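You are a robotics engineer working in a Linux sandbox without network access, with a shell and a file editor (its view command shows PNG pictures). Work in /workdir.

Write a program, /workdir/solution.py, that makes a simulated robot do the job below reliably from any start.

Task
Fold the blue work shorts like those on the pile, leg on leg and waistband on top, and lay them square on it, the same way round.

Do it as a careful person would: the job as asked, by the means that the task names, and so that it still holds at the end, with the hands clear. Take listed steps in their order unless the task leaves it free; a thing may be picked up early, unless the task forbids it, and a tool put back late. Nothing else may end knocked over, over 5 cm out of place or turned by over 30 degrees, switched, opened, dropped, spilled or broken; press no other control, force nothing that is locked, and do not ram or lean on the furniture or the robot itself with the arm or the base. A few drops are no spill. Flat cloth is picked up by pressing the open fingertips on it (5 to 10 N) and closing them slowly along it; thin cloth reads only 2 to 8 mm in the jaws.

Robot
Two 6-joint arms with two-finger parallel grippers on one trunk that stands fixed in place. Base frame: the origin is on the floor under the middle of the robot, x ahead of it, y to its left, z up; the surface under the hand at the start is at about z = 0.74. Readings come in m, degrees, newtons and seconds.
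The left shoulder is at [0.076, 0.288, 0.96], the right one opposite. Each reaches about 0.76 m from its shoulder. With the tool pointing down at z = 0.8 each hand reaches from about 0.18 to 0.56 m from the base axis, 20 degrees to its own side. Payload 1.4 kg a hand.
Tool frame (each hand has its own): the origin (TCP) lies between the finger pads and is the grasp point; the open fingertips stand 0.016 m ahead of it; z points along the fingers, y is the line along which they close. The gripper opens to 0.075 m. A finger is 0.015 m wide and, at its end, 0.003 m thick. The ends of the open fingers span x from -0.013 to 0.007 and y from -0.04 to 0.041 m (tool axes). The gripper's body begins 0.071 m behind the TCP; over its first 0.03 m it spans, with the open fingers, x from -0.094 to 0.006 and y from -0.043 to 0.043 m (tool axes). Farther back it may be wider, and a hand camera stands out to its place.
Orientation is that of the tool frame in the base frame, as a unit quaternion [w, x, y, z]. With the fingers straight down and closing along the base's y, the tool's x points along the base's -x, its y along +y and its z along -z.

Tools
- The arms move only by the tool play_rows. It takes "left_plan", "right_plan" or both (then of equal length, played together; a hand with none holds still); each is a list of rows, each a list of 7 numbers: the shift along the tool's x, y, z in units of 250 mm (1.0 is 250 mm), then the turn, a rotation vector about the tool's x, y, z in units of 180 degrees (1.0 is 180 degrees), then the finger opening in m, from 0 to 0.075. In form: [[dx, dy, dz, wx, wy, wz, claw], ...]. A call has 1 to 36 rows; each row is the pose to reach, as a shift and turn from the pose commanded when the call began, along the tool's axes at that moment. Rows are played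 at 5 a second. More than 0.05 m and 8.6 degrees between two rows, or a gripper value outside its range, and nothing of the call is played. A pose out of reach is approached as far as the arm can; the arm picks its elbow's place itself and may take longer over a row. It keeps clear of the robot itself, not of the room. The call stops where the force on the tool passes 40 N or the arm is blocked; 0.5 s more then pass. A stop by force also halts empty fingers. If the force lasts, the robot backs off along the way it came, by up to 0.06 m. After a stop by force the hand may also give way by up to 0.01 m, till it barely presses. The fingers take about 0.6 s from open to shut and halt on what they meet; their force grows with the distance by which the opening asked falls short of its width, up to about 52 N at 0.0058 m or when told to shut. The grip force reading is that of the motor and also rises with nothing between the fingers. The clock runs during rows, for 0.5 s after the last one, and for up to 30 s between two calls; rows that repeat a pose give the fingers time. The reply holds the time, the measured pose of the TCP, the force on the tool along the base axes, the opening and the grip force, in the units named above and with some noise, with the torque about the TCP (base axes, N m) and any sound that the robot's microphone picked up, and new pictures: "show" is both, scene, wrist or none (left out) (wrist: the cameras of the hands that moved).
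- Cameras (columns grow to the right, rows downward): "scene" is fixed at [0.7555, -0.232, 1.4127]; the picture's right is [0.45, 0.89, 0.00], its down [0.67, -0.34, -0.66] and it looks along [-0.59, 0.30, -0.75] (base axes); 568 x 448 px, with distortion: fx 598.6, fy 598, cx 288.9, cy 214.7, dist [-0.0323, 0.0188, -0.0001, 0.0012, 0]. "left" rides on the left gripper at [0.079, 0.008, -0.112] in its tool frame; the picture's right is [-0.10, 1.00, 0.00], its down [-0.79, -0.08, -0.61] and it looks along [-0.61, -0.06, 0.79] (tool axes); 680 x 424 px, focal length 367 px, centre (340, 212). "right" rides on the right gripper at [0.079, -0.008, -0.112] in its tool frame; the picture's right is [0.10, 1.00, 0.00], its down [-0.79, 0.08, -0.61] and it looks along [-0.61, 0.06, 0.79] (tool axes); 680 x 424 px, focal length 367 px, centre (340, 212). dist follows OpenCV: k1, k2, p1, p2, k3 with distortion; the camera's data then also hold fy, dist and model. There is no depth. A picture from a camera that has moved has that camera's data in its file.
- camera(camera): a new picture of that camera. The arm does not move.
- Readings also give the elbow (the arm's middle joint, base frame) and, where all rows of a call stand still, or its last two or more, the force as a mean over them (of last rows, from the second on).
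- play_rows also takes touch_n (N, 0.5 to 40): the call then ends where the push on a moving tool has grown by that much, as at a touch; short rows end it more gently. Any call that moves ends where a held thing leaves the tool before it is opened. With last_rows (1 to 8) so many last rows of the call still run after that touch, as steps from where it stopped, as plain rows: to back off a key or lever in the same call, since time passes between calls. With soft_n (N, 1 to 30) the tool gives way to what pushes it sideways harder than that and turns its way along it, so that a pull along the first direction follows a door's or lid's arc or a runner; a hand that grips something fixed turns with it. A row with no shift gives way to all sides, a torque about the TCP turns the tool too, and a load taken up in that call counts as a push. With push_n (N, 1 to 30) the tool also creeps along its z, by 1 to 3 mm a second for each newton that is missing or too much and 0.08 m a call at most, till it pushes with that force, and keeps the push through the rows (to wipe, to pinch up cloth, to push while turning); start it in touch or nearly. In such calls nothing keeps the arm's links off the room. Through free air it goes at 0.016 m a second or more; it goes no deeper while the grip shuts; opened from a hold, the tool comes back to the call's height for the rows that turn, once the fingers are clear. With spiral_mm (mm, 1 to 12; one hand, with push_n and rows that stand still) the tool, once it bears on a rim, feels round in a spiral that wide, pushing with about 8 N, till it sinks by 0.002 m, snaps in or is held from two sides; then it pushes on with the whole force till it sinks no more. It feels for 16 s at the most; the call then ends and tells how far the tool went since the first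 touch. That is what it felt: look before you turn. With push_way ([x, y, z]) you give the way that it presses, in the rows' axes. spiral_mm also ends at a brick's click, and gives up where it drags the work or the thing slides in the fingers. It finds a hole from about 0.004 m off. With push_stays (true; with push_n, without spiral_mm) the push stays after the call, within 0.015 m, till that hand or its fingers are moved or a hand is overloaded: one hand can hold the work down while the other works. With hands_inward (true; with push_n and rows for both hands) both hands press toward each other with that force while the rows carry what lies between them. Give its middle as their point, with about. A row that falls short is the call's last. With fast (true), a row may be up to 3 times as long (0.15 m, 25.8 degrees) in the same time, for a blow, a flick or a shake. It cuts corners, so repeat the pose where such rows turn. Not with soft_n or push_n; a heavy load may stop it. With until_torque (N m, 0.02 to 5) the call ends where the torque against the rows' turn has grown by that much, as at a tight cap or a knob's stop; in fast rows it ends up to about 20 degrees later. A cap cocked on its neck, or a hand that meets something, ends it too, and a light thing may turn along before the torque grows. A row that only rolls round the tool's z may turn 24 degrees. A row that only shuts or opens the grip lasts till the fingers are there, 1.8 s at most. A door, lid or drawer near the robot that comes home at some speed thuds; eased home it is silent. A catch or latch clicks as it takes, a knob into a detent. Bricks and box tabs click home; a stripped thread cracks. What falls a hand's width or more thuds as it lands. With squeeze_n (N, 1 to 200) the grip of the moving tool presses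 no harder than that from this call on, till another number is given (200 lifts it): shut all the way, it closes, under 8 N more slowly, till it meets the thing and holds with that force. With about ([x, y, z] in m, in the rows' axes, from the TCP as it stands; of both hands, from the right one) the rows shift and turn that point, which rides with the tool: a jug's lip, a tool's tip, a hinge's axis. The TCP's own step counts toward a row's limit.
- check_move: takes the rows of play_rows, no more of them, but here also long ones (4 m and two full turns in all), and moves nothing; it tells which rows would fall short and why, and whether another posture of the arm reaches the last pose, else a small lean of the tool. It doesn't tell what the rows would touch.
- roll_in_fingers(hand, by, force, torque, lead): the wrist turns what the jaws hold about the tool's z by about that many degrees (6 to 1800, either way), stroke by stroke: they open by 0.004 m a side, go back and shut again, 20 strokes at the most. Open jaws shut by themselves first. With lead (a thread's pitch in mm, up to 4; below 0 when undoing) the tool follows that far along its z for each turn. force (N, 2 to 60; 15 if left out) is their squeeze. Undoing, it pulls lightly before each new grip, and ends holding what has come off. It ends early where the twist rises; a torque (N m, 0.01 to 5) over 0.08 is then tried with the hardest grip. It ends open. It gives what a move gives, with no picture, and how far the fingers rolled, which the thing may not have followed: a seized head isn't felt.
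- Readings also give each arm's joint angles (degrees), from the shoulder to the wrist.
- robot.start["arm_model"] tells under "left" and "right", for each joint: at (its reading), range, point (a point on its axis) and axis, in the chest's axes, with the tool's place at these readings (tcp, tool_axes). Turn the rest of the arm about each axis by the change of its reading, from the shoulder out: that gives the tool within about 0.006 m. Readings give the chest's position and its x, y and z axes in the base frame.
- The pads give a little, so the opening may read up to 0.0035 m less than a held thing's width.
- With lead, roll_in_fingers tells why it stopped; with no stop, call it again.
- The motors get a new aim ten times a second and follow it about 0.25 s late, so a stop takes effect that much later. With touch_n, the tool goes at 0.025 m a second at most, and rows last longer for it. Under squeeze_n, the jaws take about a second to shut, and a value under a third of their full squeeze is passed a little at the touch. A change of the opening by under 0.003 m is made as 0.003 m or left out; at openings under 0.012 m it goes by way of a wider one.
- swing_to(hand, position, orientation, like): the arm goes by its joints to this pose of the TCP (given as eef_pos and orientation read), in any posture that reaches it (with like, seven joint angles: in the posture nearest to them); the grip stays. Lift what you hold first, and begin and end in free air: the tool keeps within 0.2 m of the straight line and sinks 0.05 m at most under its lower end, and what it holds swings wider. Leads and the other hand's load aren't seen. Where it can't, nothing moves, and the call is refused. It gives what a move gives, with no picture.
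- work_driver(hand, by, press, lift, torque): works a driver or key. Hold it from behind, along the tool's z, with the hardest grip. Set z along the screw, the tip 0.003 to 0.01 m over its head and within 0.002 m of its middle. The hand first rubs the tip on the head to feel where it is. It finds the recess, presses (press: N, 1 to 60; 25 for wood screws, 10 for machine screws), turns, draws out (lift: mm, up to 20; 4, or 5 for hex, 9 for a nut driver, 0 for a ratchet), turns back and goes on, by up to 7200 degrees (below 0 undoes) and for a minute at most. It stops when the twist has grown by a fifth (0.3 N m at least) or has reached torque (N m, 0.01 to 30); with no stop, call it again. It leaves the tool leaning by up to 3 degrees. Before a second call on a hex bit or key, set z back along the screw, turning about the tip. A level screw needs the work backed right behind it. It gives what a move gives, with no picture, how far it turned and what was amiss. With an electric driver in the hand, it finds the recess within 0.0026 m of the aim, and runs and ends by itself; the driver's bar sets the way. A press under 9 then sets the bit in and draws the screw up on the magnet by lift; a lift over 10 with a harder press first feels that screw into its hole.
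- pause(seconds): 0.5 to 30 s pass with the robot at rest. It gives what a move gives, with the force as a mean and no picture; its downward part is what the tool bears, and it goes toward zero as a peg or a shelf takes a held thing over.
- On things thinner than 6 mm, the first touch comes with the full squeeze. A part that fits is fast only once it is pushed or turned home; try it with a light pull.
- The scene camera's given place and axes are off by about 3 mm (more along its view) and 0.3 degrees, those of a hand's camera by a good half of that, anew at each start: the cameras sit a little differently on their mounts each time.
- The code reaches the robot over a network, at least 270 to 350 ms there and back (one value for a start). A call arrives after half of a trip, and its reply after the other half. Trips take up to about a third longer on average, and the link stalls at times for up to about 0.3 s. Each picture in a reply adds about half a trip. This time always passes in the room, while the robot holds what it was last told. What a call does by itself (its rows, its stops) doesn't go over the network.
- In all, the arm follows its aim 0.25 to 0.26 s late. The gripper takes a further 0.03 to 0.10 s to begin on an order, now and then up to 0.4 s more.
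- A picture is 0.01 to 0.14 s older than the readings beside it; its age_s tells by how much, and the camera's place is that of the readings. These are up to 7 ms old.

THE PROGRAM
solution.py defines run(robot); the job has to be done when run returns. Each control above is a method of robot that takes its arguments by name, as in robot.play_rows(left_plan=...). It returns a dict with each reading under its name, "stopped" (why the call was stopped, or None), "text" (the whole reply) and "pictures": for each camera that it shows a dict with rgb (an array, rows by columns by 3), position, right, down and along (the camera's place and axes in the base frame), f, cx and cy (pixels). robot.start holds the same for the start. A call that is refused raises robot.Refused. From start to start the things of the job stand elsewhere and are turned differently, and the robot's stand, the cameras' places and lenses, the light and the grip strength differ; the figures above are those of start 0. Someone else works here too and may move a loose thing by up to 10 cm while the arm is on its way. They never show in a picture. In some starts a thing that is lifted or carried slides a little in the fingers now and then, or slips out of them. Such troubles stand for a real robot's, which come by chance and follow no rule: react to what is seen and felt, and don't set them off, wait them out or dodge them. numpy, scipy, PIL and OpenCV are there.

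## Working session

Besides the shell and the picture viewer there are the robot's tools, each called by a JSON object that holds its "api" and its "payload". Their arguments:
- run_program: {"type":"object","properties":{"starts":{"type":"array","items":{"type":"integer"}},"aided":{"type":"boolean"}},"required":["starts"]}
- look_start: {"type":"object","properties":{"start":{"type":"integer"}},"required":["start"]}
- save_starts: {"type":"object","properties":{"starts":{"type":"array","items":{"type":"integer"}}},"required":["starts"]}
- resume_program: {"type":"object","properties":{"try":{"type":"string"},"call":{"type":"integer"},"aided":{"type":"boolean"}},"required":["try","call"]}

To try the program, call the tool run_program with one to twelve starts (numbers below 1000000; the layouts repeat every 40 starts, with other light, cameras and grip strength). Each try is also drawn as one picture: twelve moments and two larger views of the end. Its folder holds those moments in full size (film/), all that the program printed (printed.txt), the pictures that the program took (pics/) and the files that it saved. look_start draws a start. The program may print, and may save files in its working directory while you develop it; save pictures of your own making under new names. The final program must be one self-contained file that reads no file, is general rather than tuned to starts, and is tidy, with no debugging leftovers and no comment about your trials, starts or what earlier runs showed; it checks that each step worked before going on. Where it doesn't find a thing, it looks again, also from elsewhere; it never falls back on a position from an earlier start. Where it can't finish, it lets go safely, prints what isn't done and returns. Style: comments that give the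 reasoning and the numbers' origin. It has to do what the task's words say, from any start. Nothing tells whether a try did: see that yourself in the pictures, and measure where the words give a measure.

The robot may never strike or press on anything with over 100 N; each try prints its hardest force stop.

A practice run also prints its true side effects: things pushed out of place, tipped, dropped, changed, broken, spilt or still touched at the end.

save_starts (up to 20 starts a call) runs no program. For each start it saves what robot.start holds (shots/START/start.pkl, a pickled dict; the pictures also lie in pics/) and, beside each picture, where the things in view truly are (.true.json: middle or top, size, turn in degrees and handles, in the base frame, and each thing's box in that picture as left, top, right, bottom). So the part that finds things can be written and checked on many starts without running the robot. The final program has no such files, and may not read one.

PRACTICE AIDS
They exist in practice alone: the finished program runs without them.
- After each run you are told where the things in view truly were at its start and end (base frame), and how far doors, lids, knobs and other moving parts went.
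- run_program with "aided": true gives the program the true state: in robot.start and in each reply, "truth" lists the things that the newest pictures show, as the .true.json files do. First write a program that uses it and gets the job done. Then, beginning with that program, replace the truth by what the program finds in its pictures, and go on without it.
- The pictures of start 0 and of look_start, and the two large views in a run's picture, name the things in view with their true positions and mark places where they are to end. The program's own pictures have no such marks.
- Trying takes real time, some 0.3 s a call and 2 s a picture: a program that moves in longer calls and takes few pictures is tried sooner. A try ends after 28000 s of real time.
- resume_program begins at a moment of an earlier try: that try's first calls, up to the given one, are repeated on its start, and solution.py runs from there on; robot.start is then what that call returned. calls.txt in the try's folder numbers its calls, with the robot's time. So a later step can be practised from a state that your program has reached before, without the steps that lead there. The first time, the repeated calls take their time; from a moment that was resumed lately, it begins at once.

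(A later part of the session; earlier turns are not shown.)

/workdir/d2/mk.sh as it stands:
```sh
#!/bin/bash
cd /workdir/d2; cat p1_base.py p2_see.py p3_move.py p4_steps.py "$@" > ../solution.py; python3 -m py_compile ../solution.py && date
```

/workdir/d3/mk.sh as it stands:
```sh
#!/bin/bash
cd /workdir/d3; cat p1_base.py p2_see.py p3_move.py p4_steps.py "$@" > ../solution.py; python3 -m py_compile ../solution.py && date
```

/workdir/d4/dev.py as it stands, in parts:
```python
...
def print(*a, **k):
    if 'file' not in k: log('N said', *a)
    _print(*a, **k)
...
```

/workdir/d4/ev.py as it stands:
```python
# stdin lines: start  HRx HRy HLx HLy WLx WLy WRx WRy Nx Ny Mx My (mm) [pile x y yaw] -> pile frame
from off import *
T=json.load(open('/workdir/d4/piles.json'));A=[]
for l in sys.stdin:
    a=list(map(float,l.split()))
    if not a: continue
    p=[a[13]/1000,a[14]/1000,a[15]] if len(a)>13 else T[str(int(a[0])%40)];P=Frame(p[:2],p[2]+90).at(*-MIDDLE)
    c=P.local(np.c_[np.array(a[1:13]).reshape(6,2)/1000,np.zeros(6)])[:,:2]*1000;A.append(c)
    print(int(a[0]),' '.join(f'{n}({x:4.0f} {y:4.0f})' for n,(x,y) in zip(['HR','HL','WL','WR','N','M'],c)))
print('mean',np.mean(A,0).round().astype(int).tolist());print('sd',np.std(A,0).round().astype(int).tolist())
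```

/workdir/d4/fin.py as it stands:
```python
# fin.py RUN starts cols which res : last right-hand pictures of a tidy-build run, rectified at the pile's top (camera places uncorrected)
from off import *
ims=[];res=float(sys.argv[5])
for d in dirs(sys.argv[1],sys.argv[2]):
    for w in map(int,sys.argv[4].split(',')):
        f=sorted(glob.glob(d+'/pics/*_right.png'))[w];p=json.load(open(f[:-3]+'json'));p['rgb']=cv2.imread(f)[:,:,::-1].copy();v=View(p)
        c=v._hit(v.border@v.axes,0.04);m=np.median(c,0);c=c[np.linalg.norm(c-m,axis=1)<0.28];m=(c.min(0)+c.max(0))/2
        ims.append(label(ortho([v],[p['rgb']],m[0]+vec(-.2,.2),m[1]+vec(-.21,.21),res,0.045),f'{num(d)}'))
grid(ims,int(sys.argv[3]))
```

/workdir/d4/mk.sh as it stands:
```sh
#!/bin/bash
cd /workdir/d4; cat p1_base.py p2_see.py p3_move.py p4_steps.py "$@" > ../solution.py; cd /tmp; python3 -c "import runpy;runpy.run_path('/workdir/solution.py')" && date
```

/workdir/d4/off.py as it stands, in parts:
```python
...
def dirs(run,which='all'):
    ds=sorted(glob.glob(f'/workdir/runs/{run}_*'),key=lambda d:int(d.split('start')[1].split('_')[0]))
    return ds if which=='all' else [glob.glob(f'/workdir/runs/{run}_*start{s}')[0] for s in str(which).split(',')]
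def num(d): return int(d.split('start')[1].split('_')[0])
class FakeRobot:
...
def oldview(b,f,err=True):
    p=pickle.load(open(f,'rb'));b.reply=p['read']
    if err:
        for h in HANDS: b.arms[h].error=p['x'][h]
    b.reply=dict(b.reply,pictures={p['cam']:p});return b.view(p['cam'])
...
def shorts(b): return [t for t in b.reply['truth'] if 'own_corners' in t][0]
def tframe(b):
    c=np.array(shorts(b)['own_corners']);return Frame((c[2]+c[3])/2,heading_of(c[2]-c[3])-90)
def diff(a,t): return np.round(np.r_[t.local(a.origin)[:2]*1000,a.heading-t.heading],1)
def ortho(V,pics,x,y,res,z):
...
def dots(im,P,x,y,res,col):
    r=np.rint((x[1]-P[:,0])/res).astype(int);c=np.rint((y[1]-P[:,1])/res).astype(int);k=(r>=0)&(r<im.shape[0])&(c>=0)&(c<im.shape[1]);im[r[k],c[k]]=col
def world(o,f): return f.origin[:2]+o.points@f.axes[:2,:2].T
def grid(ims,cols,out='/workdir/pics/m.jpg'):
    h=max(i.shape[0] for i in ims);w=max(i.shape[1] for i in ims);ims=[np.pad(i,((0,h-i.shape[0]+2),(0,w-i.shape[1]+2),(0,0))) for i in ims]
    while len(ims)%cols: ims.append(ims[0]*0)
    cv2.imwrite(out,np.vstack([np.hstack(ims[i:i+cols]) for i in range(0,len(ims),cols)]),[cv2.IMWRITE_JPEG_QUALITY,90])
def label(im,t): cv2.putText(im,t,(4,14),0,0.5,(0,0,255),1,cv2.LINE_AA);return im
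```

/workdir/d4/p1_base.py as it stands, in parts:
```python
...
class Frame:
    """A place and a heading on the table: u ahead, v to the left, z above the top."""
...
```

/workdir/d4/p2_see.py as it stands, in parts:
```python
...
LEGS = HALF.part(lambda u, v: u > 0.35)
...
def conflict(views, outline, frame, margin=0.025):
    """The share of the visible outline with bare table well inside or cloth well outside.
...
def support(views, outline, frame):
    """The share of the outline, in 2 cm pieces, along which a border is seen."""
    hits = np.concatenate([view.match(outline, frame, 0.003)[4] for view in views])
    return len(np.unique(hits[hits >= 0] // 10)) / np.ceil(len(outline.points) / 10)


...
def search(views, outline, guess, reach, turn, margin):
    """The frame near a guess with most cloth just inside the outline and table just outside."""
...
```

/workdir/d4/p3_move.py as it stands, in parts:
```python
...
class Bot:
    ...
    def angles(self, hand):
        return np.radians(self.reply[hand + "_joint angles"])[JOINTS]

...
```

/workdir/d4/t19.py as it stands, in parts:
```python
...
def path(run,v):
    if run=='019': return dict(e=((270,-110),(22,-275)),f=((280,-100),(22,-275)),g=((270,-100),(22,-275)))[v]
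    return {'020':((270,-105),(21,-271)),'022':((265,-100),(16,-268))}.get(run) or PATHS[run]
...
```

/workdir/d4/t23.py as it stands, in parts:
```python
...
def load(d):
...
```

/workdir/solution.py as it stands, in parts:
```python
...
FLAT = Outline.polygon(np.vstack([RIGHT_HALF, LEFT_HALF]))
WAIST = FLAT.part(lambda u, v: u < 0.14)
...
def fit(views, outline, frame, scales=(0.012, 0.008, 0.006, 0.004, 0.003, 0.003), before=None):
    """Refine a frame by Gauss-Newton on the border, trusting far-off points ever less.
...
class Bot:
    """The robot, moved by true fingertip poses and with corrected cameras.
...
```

{"api": "run_program", "payload": {"starts": [1024,1025,1026,1027,1028,1029,1030,1031,1032,1033,1034,1035]}}

```text
start 1024: the program ran to its end; ended at 206 s after 65 calls; force stops 0; side effects: none; picture: runs/029_start1024/film.png
truly, at the start (base frame, m): blue work shorts middle [0.426, 0.0, 0.743], its own corners (two of the hem, then the upper outer ends) [[0.685, -0.3, 0.746], [0.641, 0.333, 0.746], [0.171, 0.181, 0.747], [0.199, -0.211, 0.751]], the middle of its top edge [0.185, -0.017, 0.742], 100% lying open
truly, at the end (base frame, m): blue work shorts middle [0.38, -0.535, 0.782], its own corners (two of the hem, then the upper outer ends) [[0.414, -0.719, 0.774], [0.404, -0.722, 0.79], [0.515, -0.618, 0.775], [0.49, -0.632, 0.787]], the middle of its top edge [0.553, -0.458, 0.801], 31% lying open; folded blue shorts middle [0.39, -0.56, 0.764], turned -107.0 degrees; folded blue shorts middle [0.381, -0.544, 0.748], turned -110.0 degrees
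The shorts are folded and lie square on the pile.

start 1025: the program ran to its end; ended at 210 s after 65 calls; force stops 0; side effects: none; picture: runs/029_start1025/film.png
truly, at the start (base frame, m): blue work shorts middle [0.426, 0.0, 0.743], its own corners (two of the hem, then the upper outer ends) [[0.685, -0.3, 0.746], [0.641, 0.333, 0.746], [0.171, 0.181, 0.747], [0.199, -0.211, 0.751]], the middle of its top edge [0.185, -0.017, 0.742], 100% lying open
truly, at the end (base frame, m): blue work shorts middle [0.443, -0.501, 0.781], its own corners (two of the hem, then the upper outer ends) [[0.452, -0.691, 0.773], [0.435, -0.685, 0.791], [0.569, -0.597, 0.78], [0.539, -0.615, 0.782]], the middle of its top edge [0.625, -0.451, 0.802], 31% lying open; folded blue shorts middle [0.454, -0.515, 0.764], turned -112.0 degrees; folded blue shorts middle [0.449, -0.497, 0.748], turned -114.0 degrees
The shorts are folded and lie square on the pile.

start 1026: the program ran to its end; ended at 206 s after 65 calls; force stops 0; side effects: none; picture: runs/029_start1026/film.png
truly, at the start (base frame, m): blue work shorts middle [0.426, 0.0, 0.743], its own corners (two of the hem, then the upper outer ends) [[0.685, -0.3, 0.746], [0.641, 0.333, 0.746], [0.171, 0.181, 0.747], [0.199, -0.211, 0.751]], the middle of its top edge [0.185, -0.017, 0.742], 100% lying open; folded blue shorts middle [0.401, -0.494, 0.764], turned -97.0 degrees; folded blue shorts middle [0.383, -0.486, 0.748], turned -99.0 degrees
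truly, at the end (base frame, m): blue work shorts middle [0.386, -0.474, 0.781], its own corners (two of the hem, then the upper outer ends) [[0.464, -0.648, 0.771], [0.448, -0.646, 0.793], [0.545, -0.512, 0.773], [0.514, -0.549, 0.78]], the middle of its top edge [0.535, -0.363, 0.802], 31% lying open; folded blue shorts middle [0.401, -0.494, 0.764], turned -97.0 degrees; folded blue shorts middle [0.383, -0.486, 0.748], turned -99.0 degrees
The shorts are folded and lie square on the pile.

start 1027: the program ran to its end; ended at 208 s after 65 calls; force stops 0; side effects: none; picture: runs/029_start1027/film.png
truly, at the start (base frame, m): blue work shorts middle [0.426, 0.0, 0.743], its own corners (two of the hem, then the upper outer ends) [[0.685, -0.3, 0.746], [0.641, 0.333, 0.746], [0.171, 0.181, 0.747], [0.199, -0.211, 0.751]], the middle of its top edge [0.185, -0.017, 0.742], 100% lying open; folded blue shorts middle [0.339, -0.511, 0.764], turned -92.0 degrees; folded blue shorts middle [0.319, -0.51, 0.748], turned -95.0 degrees
truly, at the end (base frame, m): blue work shorts middle [0.33, -0.496, 0.782], its own corners (two of the hem, then the upper outer ends) [[0.406, -0.667, 0.77], [0.398, -0.676, 0.778], [0.483, -0.542, 0.775], [0.465, -0.558, 0.784]], the middle of its top edge [0.477, -0.372, 0.8], 30% lying open; folded blue shorts middle [0.339, -0.511, 0.764], turned -92.0 degrees; folded blue shorts middle [0.319, -0.51, 0.748], turned -95.0 degrees
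The shorts are folded and lie square on the pile.

start 1028: the program ran to its end; ended at 210 s after 65 calls; force stops 0; side effects: none; picture: runs/029_start1028/film.png
truly, at the start (base frame, m): blue work shorts middle [0.476, -0.05, 0.743], its own corners (two of the hem, then the upper outer ends) [[0.735, -0.35, 0.746], [0.691, 0.283, 0.746], [0.221, 0.131, 0.747], [0.249, -0.261, 0.751]], the middle of its top edge [0.235, -0.067, 0.742], 100% lying open
truly, at the end (base frame, m): blue work shorts middle [0.416, -0.563, 0.782], its own corners (two of the hem, then the upper outer ends) [[0.505, -0.733, 0.771], [0.487, -0.741, 0.785], [0.558, -0.606, 0.776], [0.537, -0.633, 0.79]], the middle of its top edge [0.559, -0.452, 0.799], 30% lying open; folded blue shorts middle [0.436, -0.575, 0.764], turned -91.0 degrees; folded blue shorts middle [0.416, -0.574, 0.748], turned -94.0 degrees
The shorts are folded and lie square on the pile.

start 1029: the program ran to its end; ended at 210 s after 65 calls; force stops 0; side effects: none; picture: runs/029_start1029/film.png
truly, at the start (base frame, m): blue work shorts middle [0.476, -0.05, 0.743], its own corners (two of the hem, then the upper outer ends) [[0.735, -0.35, 0.746], [0.691, 0.283, 0.746], [0.221, 0.131, 0.747], [0.249, -0.261, 0.751]], the middle of its top edge [0.235, -0.067, 0.742], 100% lying open
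truly, at the end (base frame, m): blue work shorts middle [0.396, -0.537, 0.782], its own corners (two of the hem, then the upper outer ends) [[0.512, -0.688, 0.773], [0.5, -0.696, 0.787], [0.549, -0.554, 0.776], [0.534, -0.583, 0.781]], the middle of its top edge [0.521, -0.404, 0.801], 30% lying open; folded blue shorts middle [0.417, -0.55, 0.764], turned -81.0 degrees; folded blue shorts middle [0.4, -0.549, 0.748], turned -84.0 degrees
The shorts are folded and lie square on the pile.

start 1030: the program ran to its end; ended at 206 s after 65 calls; force stops 0; side effects: none; picture: runs/029_start1030/film.png
truly, at the start (base frame, m): blue work shorts middle [0.426, 0.0, 0.743], its own corners (two of the hem, then the upper outer ends) [[0.685, -0.3, 0.746], [0.641, 0.333, 0.746], [0.171, 0.181, 0.747], [0.199, -0.211, 0.751]], the middle of its top edge [0.185, -0.017, 0.742], 100% lying open; folded blue shorts middle [0.401, -0.491, 0.764], turned -96.0 degrees; folded blue shorts middle [0.382, -0.483, 0.748], turned -98.0 degrees
truly, at the end (base frame, m): blue work shorts middle [0.384, -0.475, 0.782], its own corners (two of the hem, then the upper outer ends) [[0.452, -0.651, 0.773], [0.448, -0.652, 0.789], [0.529, -0.531, 0.779], [0.509, -0.549, 0.789]], the middle of its top edge [0.538, -0.371, 0.803], 30% lying open; folded blue shorts middle [0.401, -0.491, 0.764], turned -96.0 degrees; folded blue shorts middle [0.382, -0.483, 0.748], turned -98.0 degrees
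The shorts are folded and lie square on the pile.

start 1031: the program ran to its end; ended at 214 s after 65 calls; force stops 0; side effects: none; picture: runs/029_start1031/film.png
truly, at the start (base frame, m): blue work shorts middle [0.426, -0.05, 0.743], its own corners (two of the hem, then the upper outer ends) [[0.685, -0.35, 0.746], [0.641, 0.283, 0.746], [0.171, 0.131, 0.747], [0.199, -0.261, 0.751]], the middle of its top edge [0.185, -0.067, 0.742], 100% lying open; folded blue shorts middle [0.366, -0.589, 0.764], turned -93.0 degrees
truly, at the end (base frame, m): blue work shorts middle [0.351, -0.563, 0.781], its own corners (two of the hem, then the upper outer ends) [[0.438, -0.733, 0.774], [0.42, -0.732, 0.791], [0.508, -0.592, 0.775], [0.485, -0.633, 0.781]], the middle of its top edge [0.494, -0.448, 0.802], 32% lying open; folded blue shorts middle [0.345, -0.587, 0.748], turned -95.0 degrees
The shorts are folded and lie square on the pile.

start 1032: the program ran to its end; ended at 213 s after 67 calls; force stops 0; side effects: none; picture: runs/029_start1032/film.png
truly, at the start (base frame, m): blue work shorts middle [0.426, 0.1, 0.743], its own corners (two of the hem, then the upper outer ends) [[0.685, -0.2, 0.746], [0.641, 0.433, 0.746], [0.171, 0.281, 0.747], [0.199, -0.111, 0.751]], the middle of its top edge [0.185, 0.083, 0.742], 100% lying open; folded blue shorts middle [0.403, -0.397, 0.764], turned -91.0 degrees; folded blue shorts middle [0.383, -0.397, 0.748], turned -94.0 degrees
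truly, at the end (base frame, m): blue work shorts middle [0.381, -0.381, 0.781], its own corners (two of the hem, then the upper outer ends) [[0.453, -0.555, 0.774], [0.438, -0.567, 0.779], [0.538, -0.424, 0.775], [0.517, -0.443, 0.782]], the middle of its top edge [0.53, -0.261, 0.8], 31% lying open; folded blue shorts middle [0.403, -0.397, 0.764], turned -91.0 degrees; folded blue shorts middle [0.383, -0.397, 0.748], turned -94.0 degrees
The shorts are folded and lie square on the pile.

start 1033: the program ran to its end; ended at 213 s after 67 calls; force stops 0; side effects: none; picture: runs/029_start1033/film.png
truly, at the start (base frame, m): blue work shorts middle [0.426, 0.0, 0.743], its own corners (two of the hem, then the upper outer ends) [[0.685, -0.3, 0.746], [0.641, 0.333, 0.746], [0.171, 0.181, 0.747], [0.199, -0.211, 0.751]], the middle of its top edge [0.185, -0.017, 0.742], 100% lying open; folded blue shorts middle [0.336, -0.47, 0.764], turned -88.0 degrees; folded blue shorts middle [0.317, -0.472, 0.748], turned -91.0 degrees
truly, at the end (base frame, m): blue work shorts middle [0.322, -0.458, 0.781], its own corners (two of the hem, then the upper outer ends) [[0.41, -0.624, 0.773], [0.393, -0.623, 0.793], [0.479, -0.492, 0.773], [0.456, -0.527, 0.782]], the middle of its top edge [0.466, -0.339, 0.802], 30% lying open; folded blue shorts middle [0.336, -0.47, 0.764], turned -88.0 degrees; folded blue shorts middle [0.317, -0.472, 0.748], turned -91.0 degrees
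The shorts are folded and lie square on the pile.

start 1034: the program ran to its end; ended at 202 s after 65 calls; force stops 0; side effects: none; picture: runs/029_start1034/film.png
truly, at the start (base frame, m): blue work shorts middle [0.426, 0.05, 0.743], its own corners (two of the hem, then the upper outer ends) [[0.685, -0.25, 0.746], [0.641, 0.383, 0.746], [0.171, 0.231, 0.747], [0.199, -0.161, 0.751]], the middle of its top edge [0.185, 0.033, 0.742], 100% lying open; folded blue shorts middle [0.425, -0.456, 0.764], turned -86.0 degrees; folded blue shorts middle [0.406, -0.457, 0.748], turned -88.0 degrees
truly, at the end (base frame, m): blue work shorts middle [0.416, -0.45, 0.782], its own corners (two of the hem, then the upper outer ends) [[0.503, -0.622, 0.768], [0.497, -0.604, 0.796], [0.571, -0.476, 0.777], [0.548, -0.513, 0.781]], the middle of its top edge [0.555, -0.335, 0.804], 31% lying open; folded blue shorts middle [0.425, -0.456, 0.764], turned -86.0 degrees; folded blue shorts middle [0.406, -0.457, 0.748], turned -88.0 degrees
The shorts are folded and lie square on the pile.

start 1035: the program ran to its end; ended at 222 s after 67 calls; force stops 0; side effects: none; picture: runs/029_start1035/film.png
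truly, at the start (base frame, m): blue work shorts middle [0.476, -0.1, 0.743], its own corners (two of the hem, then the upper outer ends) [[0.735, -0.4, 0.746], [0.691, 0.233, 0.746], [0.221, 0.081, 0.747], [0.249, -0.311, 0.751]], the middle of its top edge [0.235, -0.117, 0.742], 100% lying open; folded blue shorts middle [0.413, -0.632, 0.764], turned -81.0 degrees; folded blue shorts middle [0.396, -0.631, 0.748], turned -83.0 degrees
truly, at the end (base frame, m): blue work shorts middle [0.401, -0.611, 0.782], its own corners (two of the hem, then the upper outer ends) [[0.501, -0.768, 0.774], [0.524, -0.749, 0.79], [0.548, -0.645, 0.774], [0.55, -0.638, 0.797]], the middle of its top edge [0.527, -0.462, 0.794], 31% lying open; folded blue shorts middle [0.413, -0.632, 0.764], turned -81.0 degrees; folded blue shorts middle [0.396, -0.631, 0.748], turned -83.0 degrees
The shorts are folded and lie square on the pile.
```

```bash
cd /workdir/d4; cat > e029.txt <<'E'
1024 414 -719 404 -722 515 -618 490 -632 553 -458 380 -535 390 -560 -107
1025 452 -691 435 -685 569 -597 539 -615 625 -451 443 -501 454 -515 -112
1026 464 -648 448 -646 545 -512 514 -549 535 -363 386 -474 401 -494 -97
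1027 406 -667 398 -676 483 -542 465 -558 477 -372 330 -496 339 -511 -92
1028 505 -733 487 -741 558 -606 537 -633 559 -452 416 -563 436 -575 -91
1029 512 -688 500 -696 549 -554 534 -583 521 -404 396 -537 417 -550 -81
1030 452 -651 448 -652 529 -531 509 -549 538 -371 384 -475 401 -491 -96
1031 438 -733 420 -732 508 -592 485 -633 494 -448 351 -563 366 -589 -93
1032 453 -555 438 -567 538 -424 517 -443 530 -261 381 -381 403 -397 -91
1033 410 -624 393 -623 479 -492 456 -527 466 -339 322 -458 336 -470 -88
1034 503 -622 497 -604 571 -476 548 -513 555 -335 416 -450 425 -456 -86
1035 501 -768 524 -749 548 -645 550 -638 527 -462 401 -611 413 -632 -81
E
python3 ev.py < e029.txt; python3 fin.py 029 all 6 -2,-1 0.0016
```

```text
1024 HR( 200 -296) HL( 192 -302) WL( 267 -170) WR( 248 -191) N( 257   -6) M( 114 -130)
1025 HR( 195 -315) HL( 177 -316) WL( 268 -184) WR( 247 -212) N( 266  -28) M( 116 -142)
1026 HR( 212 -296) HL( 196 -296) WL( 276 -151) WR( 250 -192) N( 248   -5) M( 114 -133)
1027 HR( 203 -305) HL( 196 -314) WL( 276 -177) WR( 259 -194) N( 264   -7) M( 121 -136)
1028 HR( 203 -308) HL( 185 -316) WL( 254 -180) WR( 233 -207) N( 252  -26) M( 111 -139)
1029 HR( 203 -302) HL( 190 -308) WL( 261 -176) WR( 241 -202) N( 257  -23) M( 112 -135)
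1030 HR( 198 -305) HL( 195 -306) WL( 262 -177) WR( 244 -197) N( 255  -17) M( 112 -137)
1031 HR( 210 -291) HL( 192 -291) WL( 273 -147) WR( 252 -189) N( 251   -3) M( 115 -126)
1032 HR( 184 -308) HL( 169 -320) WL( 266 -176) WR( 246 -195) N( 256  -13) M( 109 -135)
1033 HR( 200 -307) HL( 183 -306) WL( 273 -178) WR( 249 -212) N( 265  -25) M( 117 -139)
1034 HR( 197 -322) HL( 193 -304) WL( 275 -181) WR( 250 -216) N( 269  -39) M( 122 -144)
1035 HR( 197 -299) HL( 222 -284) WL( 262 -185) WR( 265 -178) N( 270   -1) M( 122 -128)
mean [[200, -305], [191, -305], [268, -173], [249, -199], [259, -16], [116, -135]]
sd [[7, 8], [12, 10], [7, 12], [8, 11], [7, 12], [4, 5]]
```

View /workdir/pics/m.jpg

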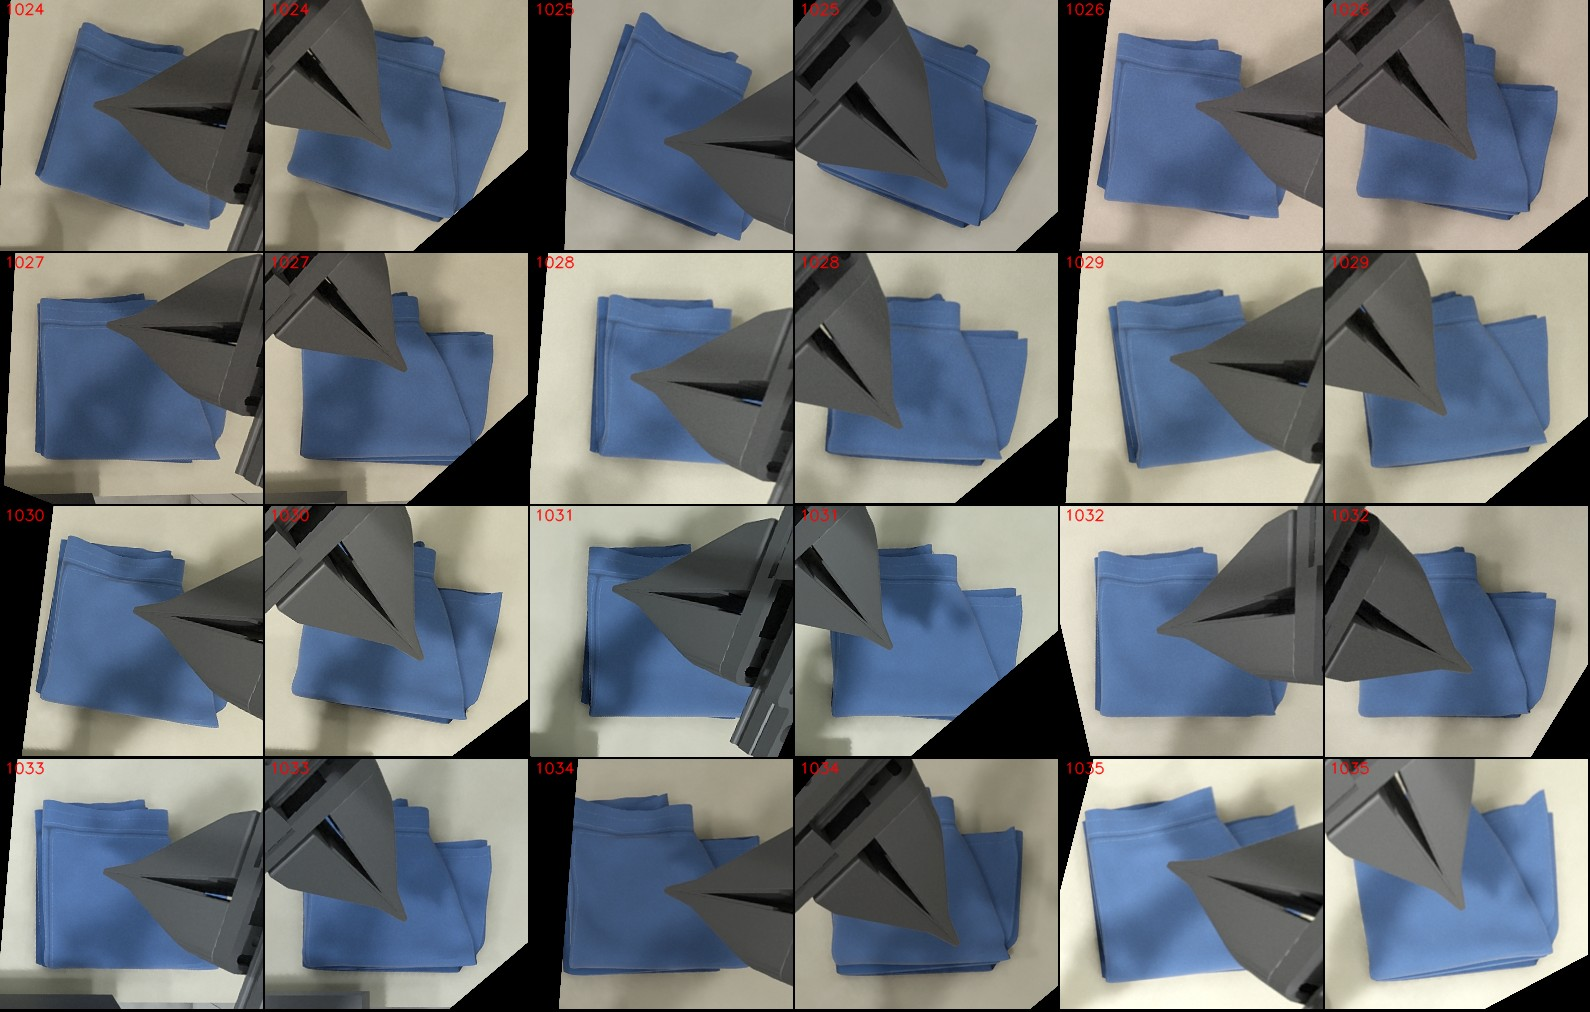

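```bash
cd /workdir/d4; ls ../runs/029_start1035/pics/*.png | xargs -n1 basename | tr '\n' ' '; cat > st.py <<'E'
# st.py RUN start names... : rectified single pictures of a tidy-build run
from off import *
ims=[];d=dirs(sys.argv[1],sys.argv[2])[0];fs=sorted(glob.glob(d+'/pics/*_right.png'))
for w in sys.argv[3:]:
    f=fs[int(w)];p=json.load(open(f[:-3]+'json'));p['rgb']=cv2.imread(f)[:,:,::-1].copy()
    ims.append(label(cv2.resize(p['rgb'][:,:,::-1],None,fx=0.75,fy=0.75,interpolation=cv2.INTER_AREA),os.path.basename(f)))
grid(ims,3)
E
python3 st.py 029 1035 5 6 7 8 9 10
```

```text
000_left.png 000_right.png 000_scene.png 001_left.png 001_right.png 002_left.png 002_right.png 004_left.png 004_right.png 005_left.png 005_right.png 009_left.png 009_right.png 012_left.png 020_left.png 020_right.png 023_left.png 032_left.png 032_right.png 044_left.png 044_right.png 047_left.png 054_right.png 059_left.png 059_right.png 063_left.png 063_right.png 068_right.png 069_right.png 071_right.png 072_right.png 076_right.png 078_right.png 079_right.png 091_right.png 092_right.png 
```

View /workdir/pics/m.jpg

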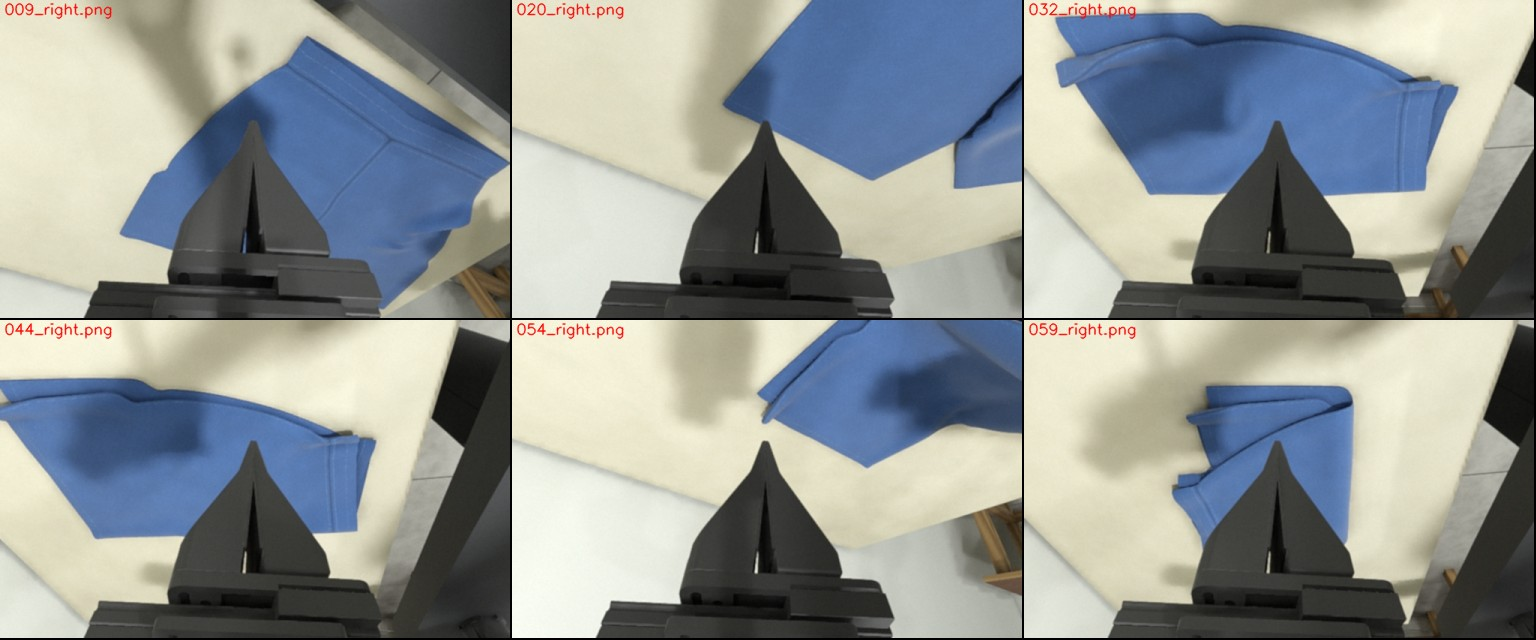

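```bash
cd /workdir/d4; cat > st2.py <<'E'
# st2.py cols scale RUN:start:cam:idx,idx ...
from off import *
ims=[];k=float(sys.argv[2])
for a in sys.argv[3:]:
    run,s,cam,idx=a.split(':');fs=sorted(glob.glob(dirs(run,s)[0]+f'/pics/*_{cam}.png'))
    for w in idx.split(','): ims.append(label(cv2.resize(cv2.imread(fs[int(w)]),None,fx=k,fy=k,interpolation=cv2.INTER_AREA),s+' '+os.path.basename(fs[int(w)])))
grid(ims,int(sys.argv[1]))
E
python3 st2.py 4 0.56 029:1035:left:5,6,7,8 028:1022:left:5,6,7,8 029:1035:right:5 028:1022:right:5 028:1019:right:5 028:1021:right:5
```

```text
(no output)
```

View /workdir/pics/m.jpg

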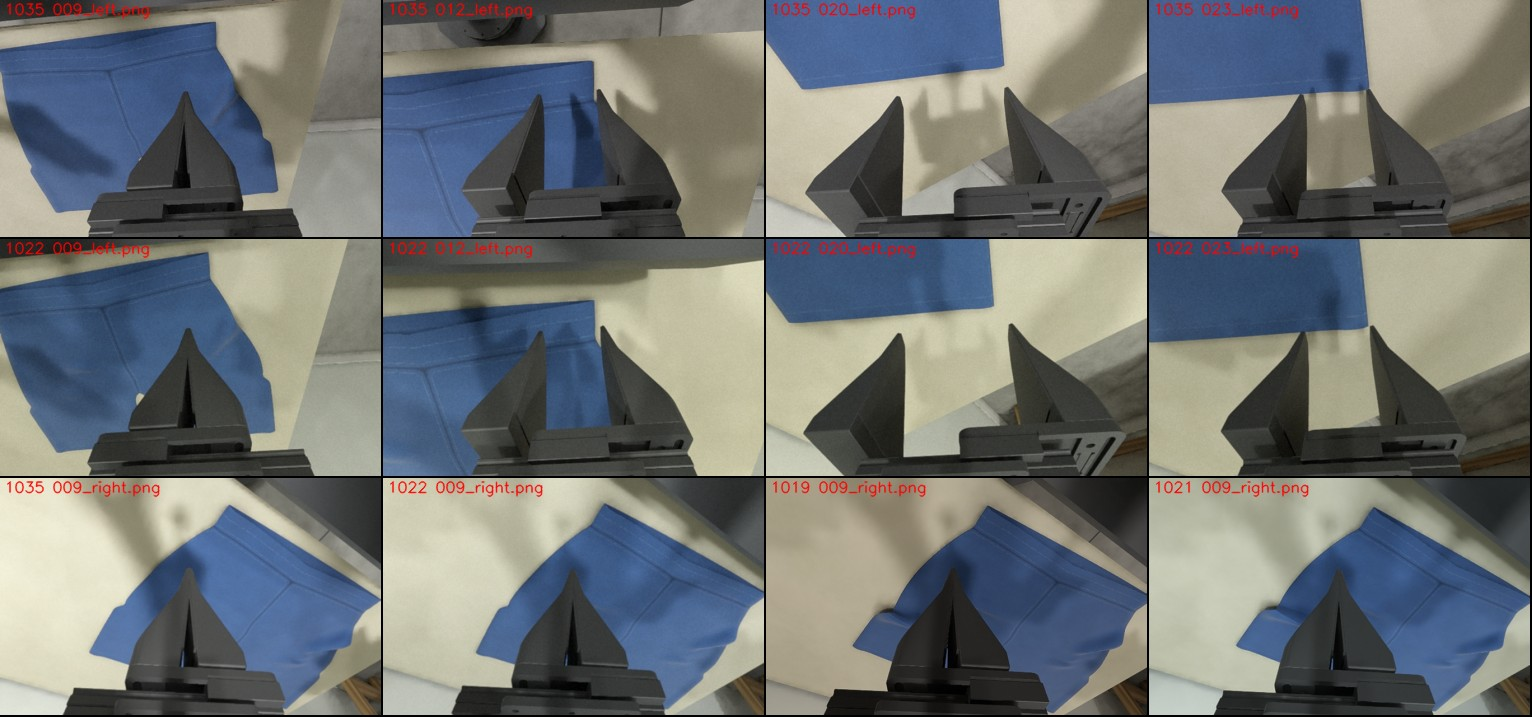

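```bash
cd /workdir/d4; cat > t42.py <<'E'
import sys,re,glob,numpy as np
def T(l): return np.array([list(map(float,m.split())) for m in re.findall(r'\(([-\d ]+)\)',l[l.index('HR'):])])
tags=[('WAIST.slide_to_left_hand',-1),('LEGS.fold_leg',-1),('HALF.fold_leg',-1),('HALF.fold_band',-1),('PAIR_WITHOUT_BAND.unroll_band',0),('PAIR_WITHOUT_BAND.unroll_band',-1),('PAIR.line_up',-1)]
for t,i in tags:
    A=[]
    for run in sys.argv[1].split(','):
        for d in glob.glob(f'/workdir/runs/{run}_*'):
            L=[l for l in open(d+'/log.txt') if l.startswith('N '+t+' ') and 'HR' in l]
            if L: A.append(T(L[i]))
    A=np.array(A);f=lambda x:'('+' '.join(f'{v:.0f}' for v in x)+')'
    print(t[-22:],len(A),' '.join(n+f(m) for n,m in zip(['HR','HL','WL','WR','N'],np.median(A,0))),'| HL-HR',f((A[:,1]-A[:,0]).mean(0)),f((A[:,1]-A[:,0]).std(0)),'WL-WR',f((A[:,2]-A[:,3]).mean(0)),f((A[:,2]-A[:,3]).std(0)))
E
python3 t42.py 022,023,024
```

```text
IST.slide_to_left_hand 36 HR(460 -322 4) HL(468 314 2) WL(4 195 5) WR(4 -198 10) N(3 -4 2) | HL-HR (11 634 -2) (21 10 0) WL-WR (-0 394 -5) (3 1 0)
LEGS.fold_leg 36 HR(478 -319 4) HL(197 246 2) WL(12 -188 28) WR(12 -207 8) N(3 -14 6) | HL-HR (-281 565 -2) (13 7 1) WL-WR (-1 23 19) (4 8 4)
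HALF.fold_leg 34 HR(478 -319 3) HL(468 -271 31) WL(12 -184 30) WR(5 -199 8) N(3 -6 7) | HL-HR (-10 48 26) (6 8 5) WL-WR (8 17 19) (4 8 6)
HALF.fold_band 36 HR(477 -318 2) HL(472 -309 20) WL(13 -188 28) WR(6 -200 8) N(3 -9 8) | HL-HR (-6 9 18) (6 5 3) WL-WR (7 15 18) (4 9 5)
THOUT_BAND.unroll_band 36 HR(196 -308 3) HL(187 -298 22) WL(164 -156 50) WR(149 -172 28) N(117 -16 34) | HL-HR (-7 12 20) (6 6 3) WL-WR (16 14 22) (6 8 5)
THOUT_BAND.unroll_band 36 HR(194 -308 3) HL(186 -297 22) WL(274 -154 6) WR(262 -170 28) N(258 11 28) | HL-HR (-7 12 19) (6 6 3) WL-WR (13 16 -20) (2 12 7)
PAIR.line_up 36 HR(190 -316 2) HL(183 -306 21) WL(272 -164 4) WR(258 -180 22) N(260 2 26) | HL-HR (-7 11 19) (6 6 3) WL-WR (14 19 -16) (8 16 7)
```

```bash
cd /workdir/d4; cp ../solution.py old9/solution_029.py; ./mk.sh dev.py
```

```text
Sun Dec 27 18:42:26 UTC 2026
```

{"api": "run_program", "payload": {"starts": [1034,1035], "aided": true}}

```text
start 1034: the program ran to its end; ended at 207 s after 65 calls; force stops 0; side effects: none; picture: runs/030_start1034/film.png
truly, at the start (base frame, m): blue work shorts middle [0.426, 0.05, 0.743], its own corners (two of the hem, then the upper outer ends) [[0.685, -0.25, 0.746], [0.641, 0.383, 0.746], [0.171, 0.231, 0.747], [0.199, -0.161, 0.751]], the middle of its top edge [0.185, 0.033, 0.742], 100% lying open; folded blue shorts middle [0.425, -0.456, 0.764], turned -86.0 degrees; folded blue shorts middle [0.406, -0.457, 0.748], turned -88.0 degrees
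truly, at the end (base frame, m): blue work shorts middle [0.41, -0.442, 0.782], its own corners (two of the hem, then the upper outer ends) [[0.51, -0.605, 0.773], [0.494, -0.603, 0.791], [0.568, -0.458, 0.777], [0.547, -0.5, 0.781]], the middle of its top edge [0.544, -0.315, 0.802], 31% lying open; folded blue shorts middle [0.425, -0.456, 0.764], turned -86.0 degrees; folded blue shorts middle [0.406, -0.457, 0.748], turned -88.0 degrees
The shorts are folded and lie square on the pile.

start 1035: the program ran to its end; ended at 224 s after 67 calls; force stops 0; side effects: none; picture: runs/030_start1035/film.png
truly, at the start (base frame, m): blue work shorts middle [0.476, -0.1, 0.743], its own corners (two of the hem, then the upper outer ends) [[0.735, -0.4, 0.746], [0.691, 0.233, 0.746], [0.221, 0.081, 0.747], [0.249, -0.311, 0.751]], the middle of its top edge [0.235, -0.117, 0.742], 100% lying open; folded blue shorts middle [0.413, -0.632, 0.764], turned -81.0 degrees; folded blue shorts middle [0.396, -0.631, 0.748], turned -83.0 degrees
truly, at the end (base frame, m): blue work shorts middle [0.404, -0.607, 0.781], its own corners (two of the hem, then the upper outer ends) [[0.504, -0.761, 0.775], [0.527, -0.745, 0.782], [0.552, -0.641, 0.774], [0.553, -0.636, 0.796]], the middle of its top edge [0.531, -0.459, 0.794], 31% lying open; folded blue shorts middle [0.413, -0.632, 0.764], turned -81.0 degrees; folded blue shorts middle [0.396, -0.631, 0.748], turned -83.0 degrees
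The shorts are folded and lie square on the pile.
```

```bash
cd /workdir/d4; cp old9/solution_029.py ../solution.py; grep -E "^N (FLAT|WAIST|LEGS.fold_leg|HEM|HALF|gap)" ../runs/030_start1035/log.txt | head -9 | cut -c1-190; grep -A1 -E "\] fold_(waist|leg)/carry" ../runs/030_start1035/log.txt | cut -c1-150; python3 - <<'E'
from off import *
d=dirs('030','1035')[0];b=Bot(FakeRobot(35))
for tag in ('survey','slidetolefthand','foldwaist'):
    f=sorted(glob.glob(f'{d}/s???_{tag}_l.pkl'))[-1];v=oldview(b,f);t=tframe(b);print(tag,'left-view frame error',diff(fit([v],WAIST if tag!='survey' else FLAT,t),t))
print(np.degrees(b.arms['left'].error[:6]).round(1))
E
```

```text
N FLAT.slide_to_left_hand (203 181 2.9) 0.55 0.15 HR(464 -319 5) HL(437 332 2) WL(6 194 5) WR(1 -199 10) N(1 -5 2) top 30
N WAIST.slide_to_left_hand (203 180 2.3) 0.97 0.0 HR(466 -314 5) HL(434 337 2) WL(4 195 5) WR(3 -198 10) N(1 -4 2) top 30
N gap 4.8
N HEM_CORNER.fold_leg (379 -134 58.0) 0.91 0.0 HR(177 -246 4) HL(477 315 3) WL(22 217 30) WR(11 215 7) N(169 319 13) top 32
N LEGS.fold_leg (241 200 2.2) 0.78 0.02 HR(428 -331 4) HL(133 232 3) WL(-42 -199 30) WR(-46 -209 7) N(-43 -20 13) top 32
N gap 3.7
N HALF.fold_leg (250 164 0.6) 0.96 0.01 HR(465 -318 3) HL(489 -259 35) WL(25 -207 21) WR(-6 -188 8) N(6 -19 24) top 35
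N HALF.fold_band (253 164 -0.2) 0.93 0.0 HR(467 -318 3) HL(495 -296 18) WL(25 -207 20) WR(-7 -188 8) N(3 -20 25) top 27
N gap 8.6
[38.3|107] fold_waist/carry |l [216 26 756] e[3 4 2] F[-1 2 2] g4.6 q[ 46 44 100 50 76 48]
     T HR(682 -115 744) HL(368 440 744) WL(205 34 750) WR(203 -9 749) N(200 180 752) top 30
--
[68.8|217] fold_leg/carry |l [706 -60 777] e[ 4 -3 23] F[-10 5 8] g3.7 q[26 84 36 -7 88 32]
     T HR(722 -137 743) HL(726 -37 788) WL(275 -41 761) WR(242 -22 749) N(247 147 765) top 60
survey left-view frame error [-2.1 -7.7  1.2]
slidetolefthand left-view frame error [-3.5 -0.7 -0.2]
foldwaist left-view frame error [-5.6  0.4 -0.7]
[ 0.2  0.5  0.2 -1.9  0.1 -1.3]
```

```bash
cd /workdir/d4; cat > t43.py <<'E'
from off import *
d=dirs('030','1035')[0];b=Bot(FakeRobot(35))
f=sorted(glob.glob(f'{d}/s???_foldleg_r.pkl'))[0];p=pickle.load(open(f,'rb'));v=oldview(b,f)
W=Frame((0.203,0.180),2.3);print('age',p.get('age_s'),'q',np.degrees(b.angles('right')).round(),'err',np.degrees(b.arms['right'].error[:6]).round(1))
for g in (W,search([v],LEGS,W,0.1,15,0.014)):
    r=fit([v],LEGS,g);print(diff(g,W),diff(r,W),support([v],LEGS,r),conflict([v],LEGS,r))
x,y=(0.45,0.8),(-0.2,0.25);im=ortho([v],[p['rgb']],x,y,0.001,0.003);dots(im,world(LEGS,r),x,y,0.001,(0,0,255));dots(im,world(LEGS,W),x,y,0.001,(0,255,255))
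c=np.array(shorts(b)['own_corners'][0]);cv2.circle(im,(int((y[1]-c[1])/0.001),int((x[1]-c[0])/0.001)),4,(0,255,0),1);grid([im],1)
# errors of the right arm's other views in this try, and of this view in other tries
for tag in ('survey','slidetolefthand'):
    for f in sorted(glob.glob(f'{d}/s???_{tag}_r.pkl')):
        v=oldview(b,f);t=tframe(b);print(tag,diff(fit([v],FLAT,t,(0.03,0.02,0.012,0.008,0.004)),t),end=' ')
print();E=[]
import re
for dd in sum([dirs(r) for r in ('021','022','023','024','026')],[]):
    L=[l for l in open(dd+'/log.txt') if l.startswith('N LEGS.fold_leg') and 'HR' in l]
    if L: E.append((num(dd),*map(int,re.search(r'HR\((-?\d+) (-?\d+)',L[0]).groups())))
E=np.array(E);print(len(E),E[:,1:].mean(0).round(),E[:,1:].std(0).round(),E[np.argsort(-np.abs(E[:,1]-478))[:6]].tolist())
E
python3 t43.py
```

```text
age 0.05 q [21. 49. 41. 65. 91. -9.] err [ 0.5  0.9  0.5  6.  -0.3  0.2]
[0. 0. 0.] [39.  18.3 -0.1] 0.7777777777777778 0.022388059701492536
[57.5 55.8 -5. ] [39.  18.3 -0.1] 0.7777777777777778 0.022388059701492536
survey [27.7  5.4 -0.8] survey [ 33.8 -14.6   1.2] survey [32.9 40.4 -7.7] slidetolefthand [ 1.4 -4.2  0.2] slidetolefthand [-3.6  1.7  0.9] Traceback (most recent call last):
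  File "/workdir/d4/t43.py", line 16, in <module>
    L=[l for l in open(dd+'/log.txt') if l.startswith('N LEGS.fold_leg') and 'HR' in l]
                  ~~~~^^^^^^^^^^^^^^^
FileNotFoundError: [Errno 2] No such file or directory: '/workdir/runs/021_start12/log.txt'
```

View /workdir/pics/m.jpg

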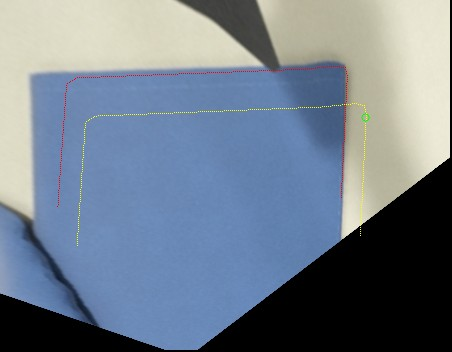

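```bash
cd /workdir/d4; cat > t44.py <<'E'
from off import *
import re
E=[]
for dd in sum([dirs(r) for r in ('022','023','024','026','030')],[]):
    if not os.path.exists(dd+'/log.txt'): continue
    L=[l for l in open(dd+'/log.txt') if l.startswith('N LEGS.fold_leg') and 'HR' in l]
    if not L: continue
    p=pickle.load(open(sorted(glob.glob(f'{dd}/s???_foldleg_r.pkl'))[0],'rb'))
    E.append((num(dd),*map(int,re.search(r'HR\((-?\d+) (-?\d+)',L[0]).groups()),*np.degrees(p['x']['right'][3:6]),p['read']['right_joint angles'][3],sum(np.array(p['read']['right_joint angles'])[[1,3,4]])))
E=np.array(E);print(len(E),E[:,1:3].mean(0).round(),E[:,1:3].std(0).round());print(E[np.argsort(-np.abs(E[:,1]-478))[:8]].round(1));print('by pitch error');print(E[np.argsort(-np.abs(E[:,3]))[:6]].round(1))
E
python3 t44.py; grep -E "\] (survey|slide_to_left_hand|fold_leg) " ../runs/030_start1035/log.txt | sed 's/|l.*|r/|r/' | cut -c1-130 | head -8
```

```text
48 [ 476. -319.] [13.  4.]
[[ 115.   406.  -334.     6.1   -0.3   -0.1   38.4  158.5]
 [1035.   428.  -331.     6.    -0.3    0.2   41.   155. ]
 [  92.   493.  -315.    -4.5   -0.    -5.6   32.6  166.1]
 [ 119.   485.  -313.     1.8    1.1    4.    46.6  158.7]
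 [1034.   471.  -322.     3.1   -0.1    0.1   37.2  158.6]
 [  12.   472.  -327.    -3.7   -0.3   -5.9   45.7  163.4]
 [  35.   484.  -314.     5.5   -0.4    0.1   47.1  152.6]
 [ 179.   473.  -322.     0.7   -0.6    1.4   43.5  157.4]]
by pitch error
[[ 115.   406.  -334.     6.1   -0.3   -0.1   38.4  158.5]
 [1035.   428.  -331.     6.    -0.3    0.2   41.   155. ]
 [  75.   474.  -321.     5.8   -0.3    0.    56.2  151.8]
 [  35.   484.  -314.     5.5   -0.4    0.1   47.1  152.6]
 [ 132.   477.  -319.    -4.6   -0.1   -5.9   46.9  163.7]
 [  92.   493.  -315.    -4.5   -0.    -5.6   32.6  166.1]]
[2.2|4] survey |r [ 221 -267 985] e[1 0 0] F[1 0 1] g75.0 q[ 8 -10 110 85 89 8]
[5.8|8] survey |r [ 420 -325 956] e[0 1 1] F[-2 0 0] g75.0 q[ 2 22 81 77 90 -73]
[9.2|11] survey |r [ 499 -266 867] e[-1 0 2] F[-2 -1 0] g75.0 q[ 5 41 70 61 89 -6]
[11.9|15] slide_to_left_hand |r [ 473 -232 804] e[-2 0 0] F[1 0 0] g50.6 q[10 42 82 49 90 1]
[19.1|55] slide_to_left_hand |r [420 60 801] e[-3 1 -4] F[ 0 0 -2] g49.5 q[47 62 44 60 90 3]
[22.0|59] slide_to_left_hand |r [256 -63 968] e[ 2 1 -2] F[2 1 1] g0.0 q[50 15 85 76 89 25]
[44.1|122] fold_leg |r [ 563 -123 930] e[-2 -2 -2] F[-7 -3 -3] g0.0 q[21 49 41 65 91 -9]
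[48.0|125] fold_leg |r [ 300 -359 952] e[0 1 2] F[2 1 1] g0.0 q[ -7 -11 115 68 88 -72]
```

```bash
cd /workdir/d4; cat > t45.py <<'E'
from off import *
import re
E=[]
for dd in sum([dirs(r) for r in ('019','020','021','022','023','024','026','030')],[]):
    if not os.path.exists(dd+'/log.txt'): continue
    for tag,t,i in (('fold_leg','foldleg',0),('fold_band','foldband',1)):
        L=[l for l in open(dd+'/log.txt') if l.startswith('N LEGS.'+tag) and 'HR' in l];F=sorted(glob.glob(f'{dd}/s???_{t}_r.pkl'))
        if not L or len(F)<=i: continue
        p=pickle.load(open(F[i],'rb'));q=np.array(p['read']['right_joint angles']);x=np.degrees(p['x']['right'][3])
        E.append((i,num(dd),int(re.search(r'HR\((-?\d+)',L[0]).group(1))-478,x,180-q[[1,3,4]].sum(),q[3],q[5],q[6],int(dd.split('/')[-1][:3])))
E=np.array(E)
for i in (0,1):
    A=E[(E[:,0]==i)&(np.abs(E[:,3])>2.8)];A=A[np.argsort(A[:,3])];print('view',i,'n',(E[:,0]==i).sum(),'start err pitch lean elbow q6 run')
    print(' | '.join(f'{a[1]:.0f} e{a[2]:.0f} p{a[3]:.1f} L{a[4]:.0f} E{a[5]:.0f} r{a[7]:.0f} #{a[8]:.0f}' for a in A))
E
python3 t45.py
```

```text
view 0 n 72 start err pitch lean elbow q6 run
132 e-1 p-4.6 L16 E47 r-5 #24 | 92 e15 p-4.5 L14 E33 r-5 #23 | 12 e-6 p-3.7 L17 E46 r-3 #22 | 52 e-6 p-3.3 L17 E47 r-4 #19 | 114 e-2 p3.1 L22 E55 r-8 #23 | 1034 e-7 p3.1 L21 E37 r-10 #30 | 154 e-3 p3.4 L15 E40 r-8 #24 | 35 e6 p5.5 L27 E47 r-9 #22 | 75 e-4 p5.8 L28 E56 r-8 #23 | 1035 e-50 p6.0 L25 E41 r-9 #30 | 115 e-72 p6.1 L22 E38 r-8 #24
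view 1 n 71 start err pitch lean elbow q6 run
132 e0 p-4.6 L15 E87 r-8 #24 | 92 e5 p-4.5 L15 E91 r-5 #23 | 12 e-13 p-3.7 L15 E87 r-9 #22 | 52 e-7 p-3.3 L16 E90 r-6 #19 | 114 e-4 p3.1 L23 E91 r-14 #23 | 1034 e-3 p3.1 L23 E93 r-15 #30 | 154 e-3 p3.4 L24 E94 r-10 #24 | 35 e7 p5.5 L26 E91 r-11 #22 | 75 e-8 p5.8 L26 E91 r-16 #23 | 1035 e-28 p6.0 L27 E97 r-11 #30 | 115 e-6 p6.1 L27 E99 r-9 #24
```

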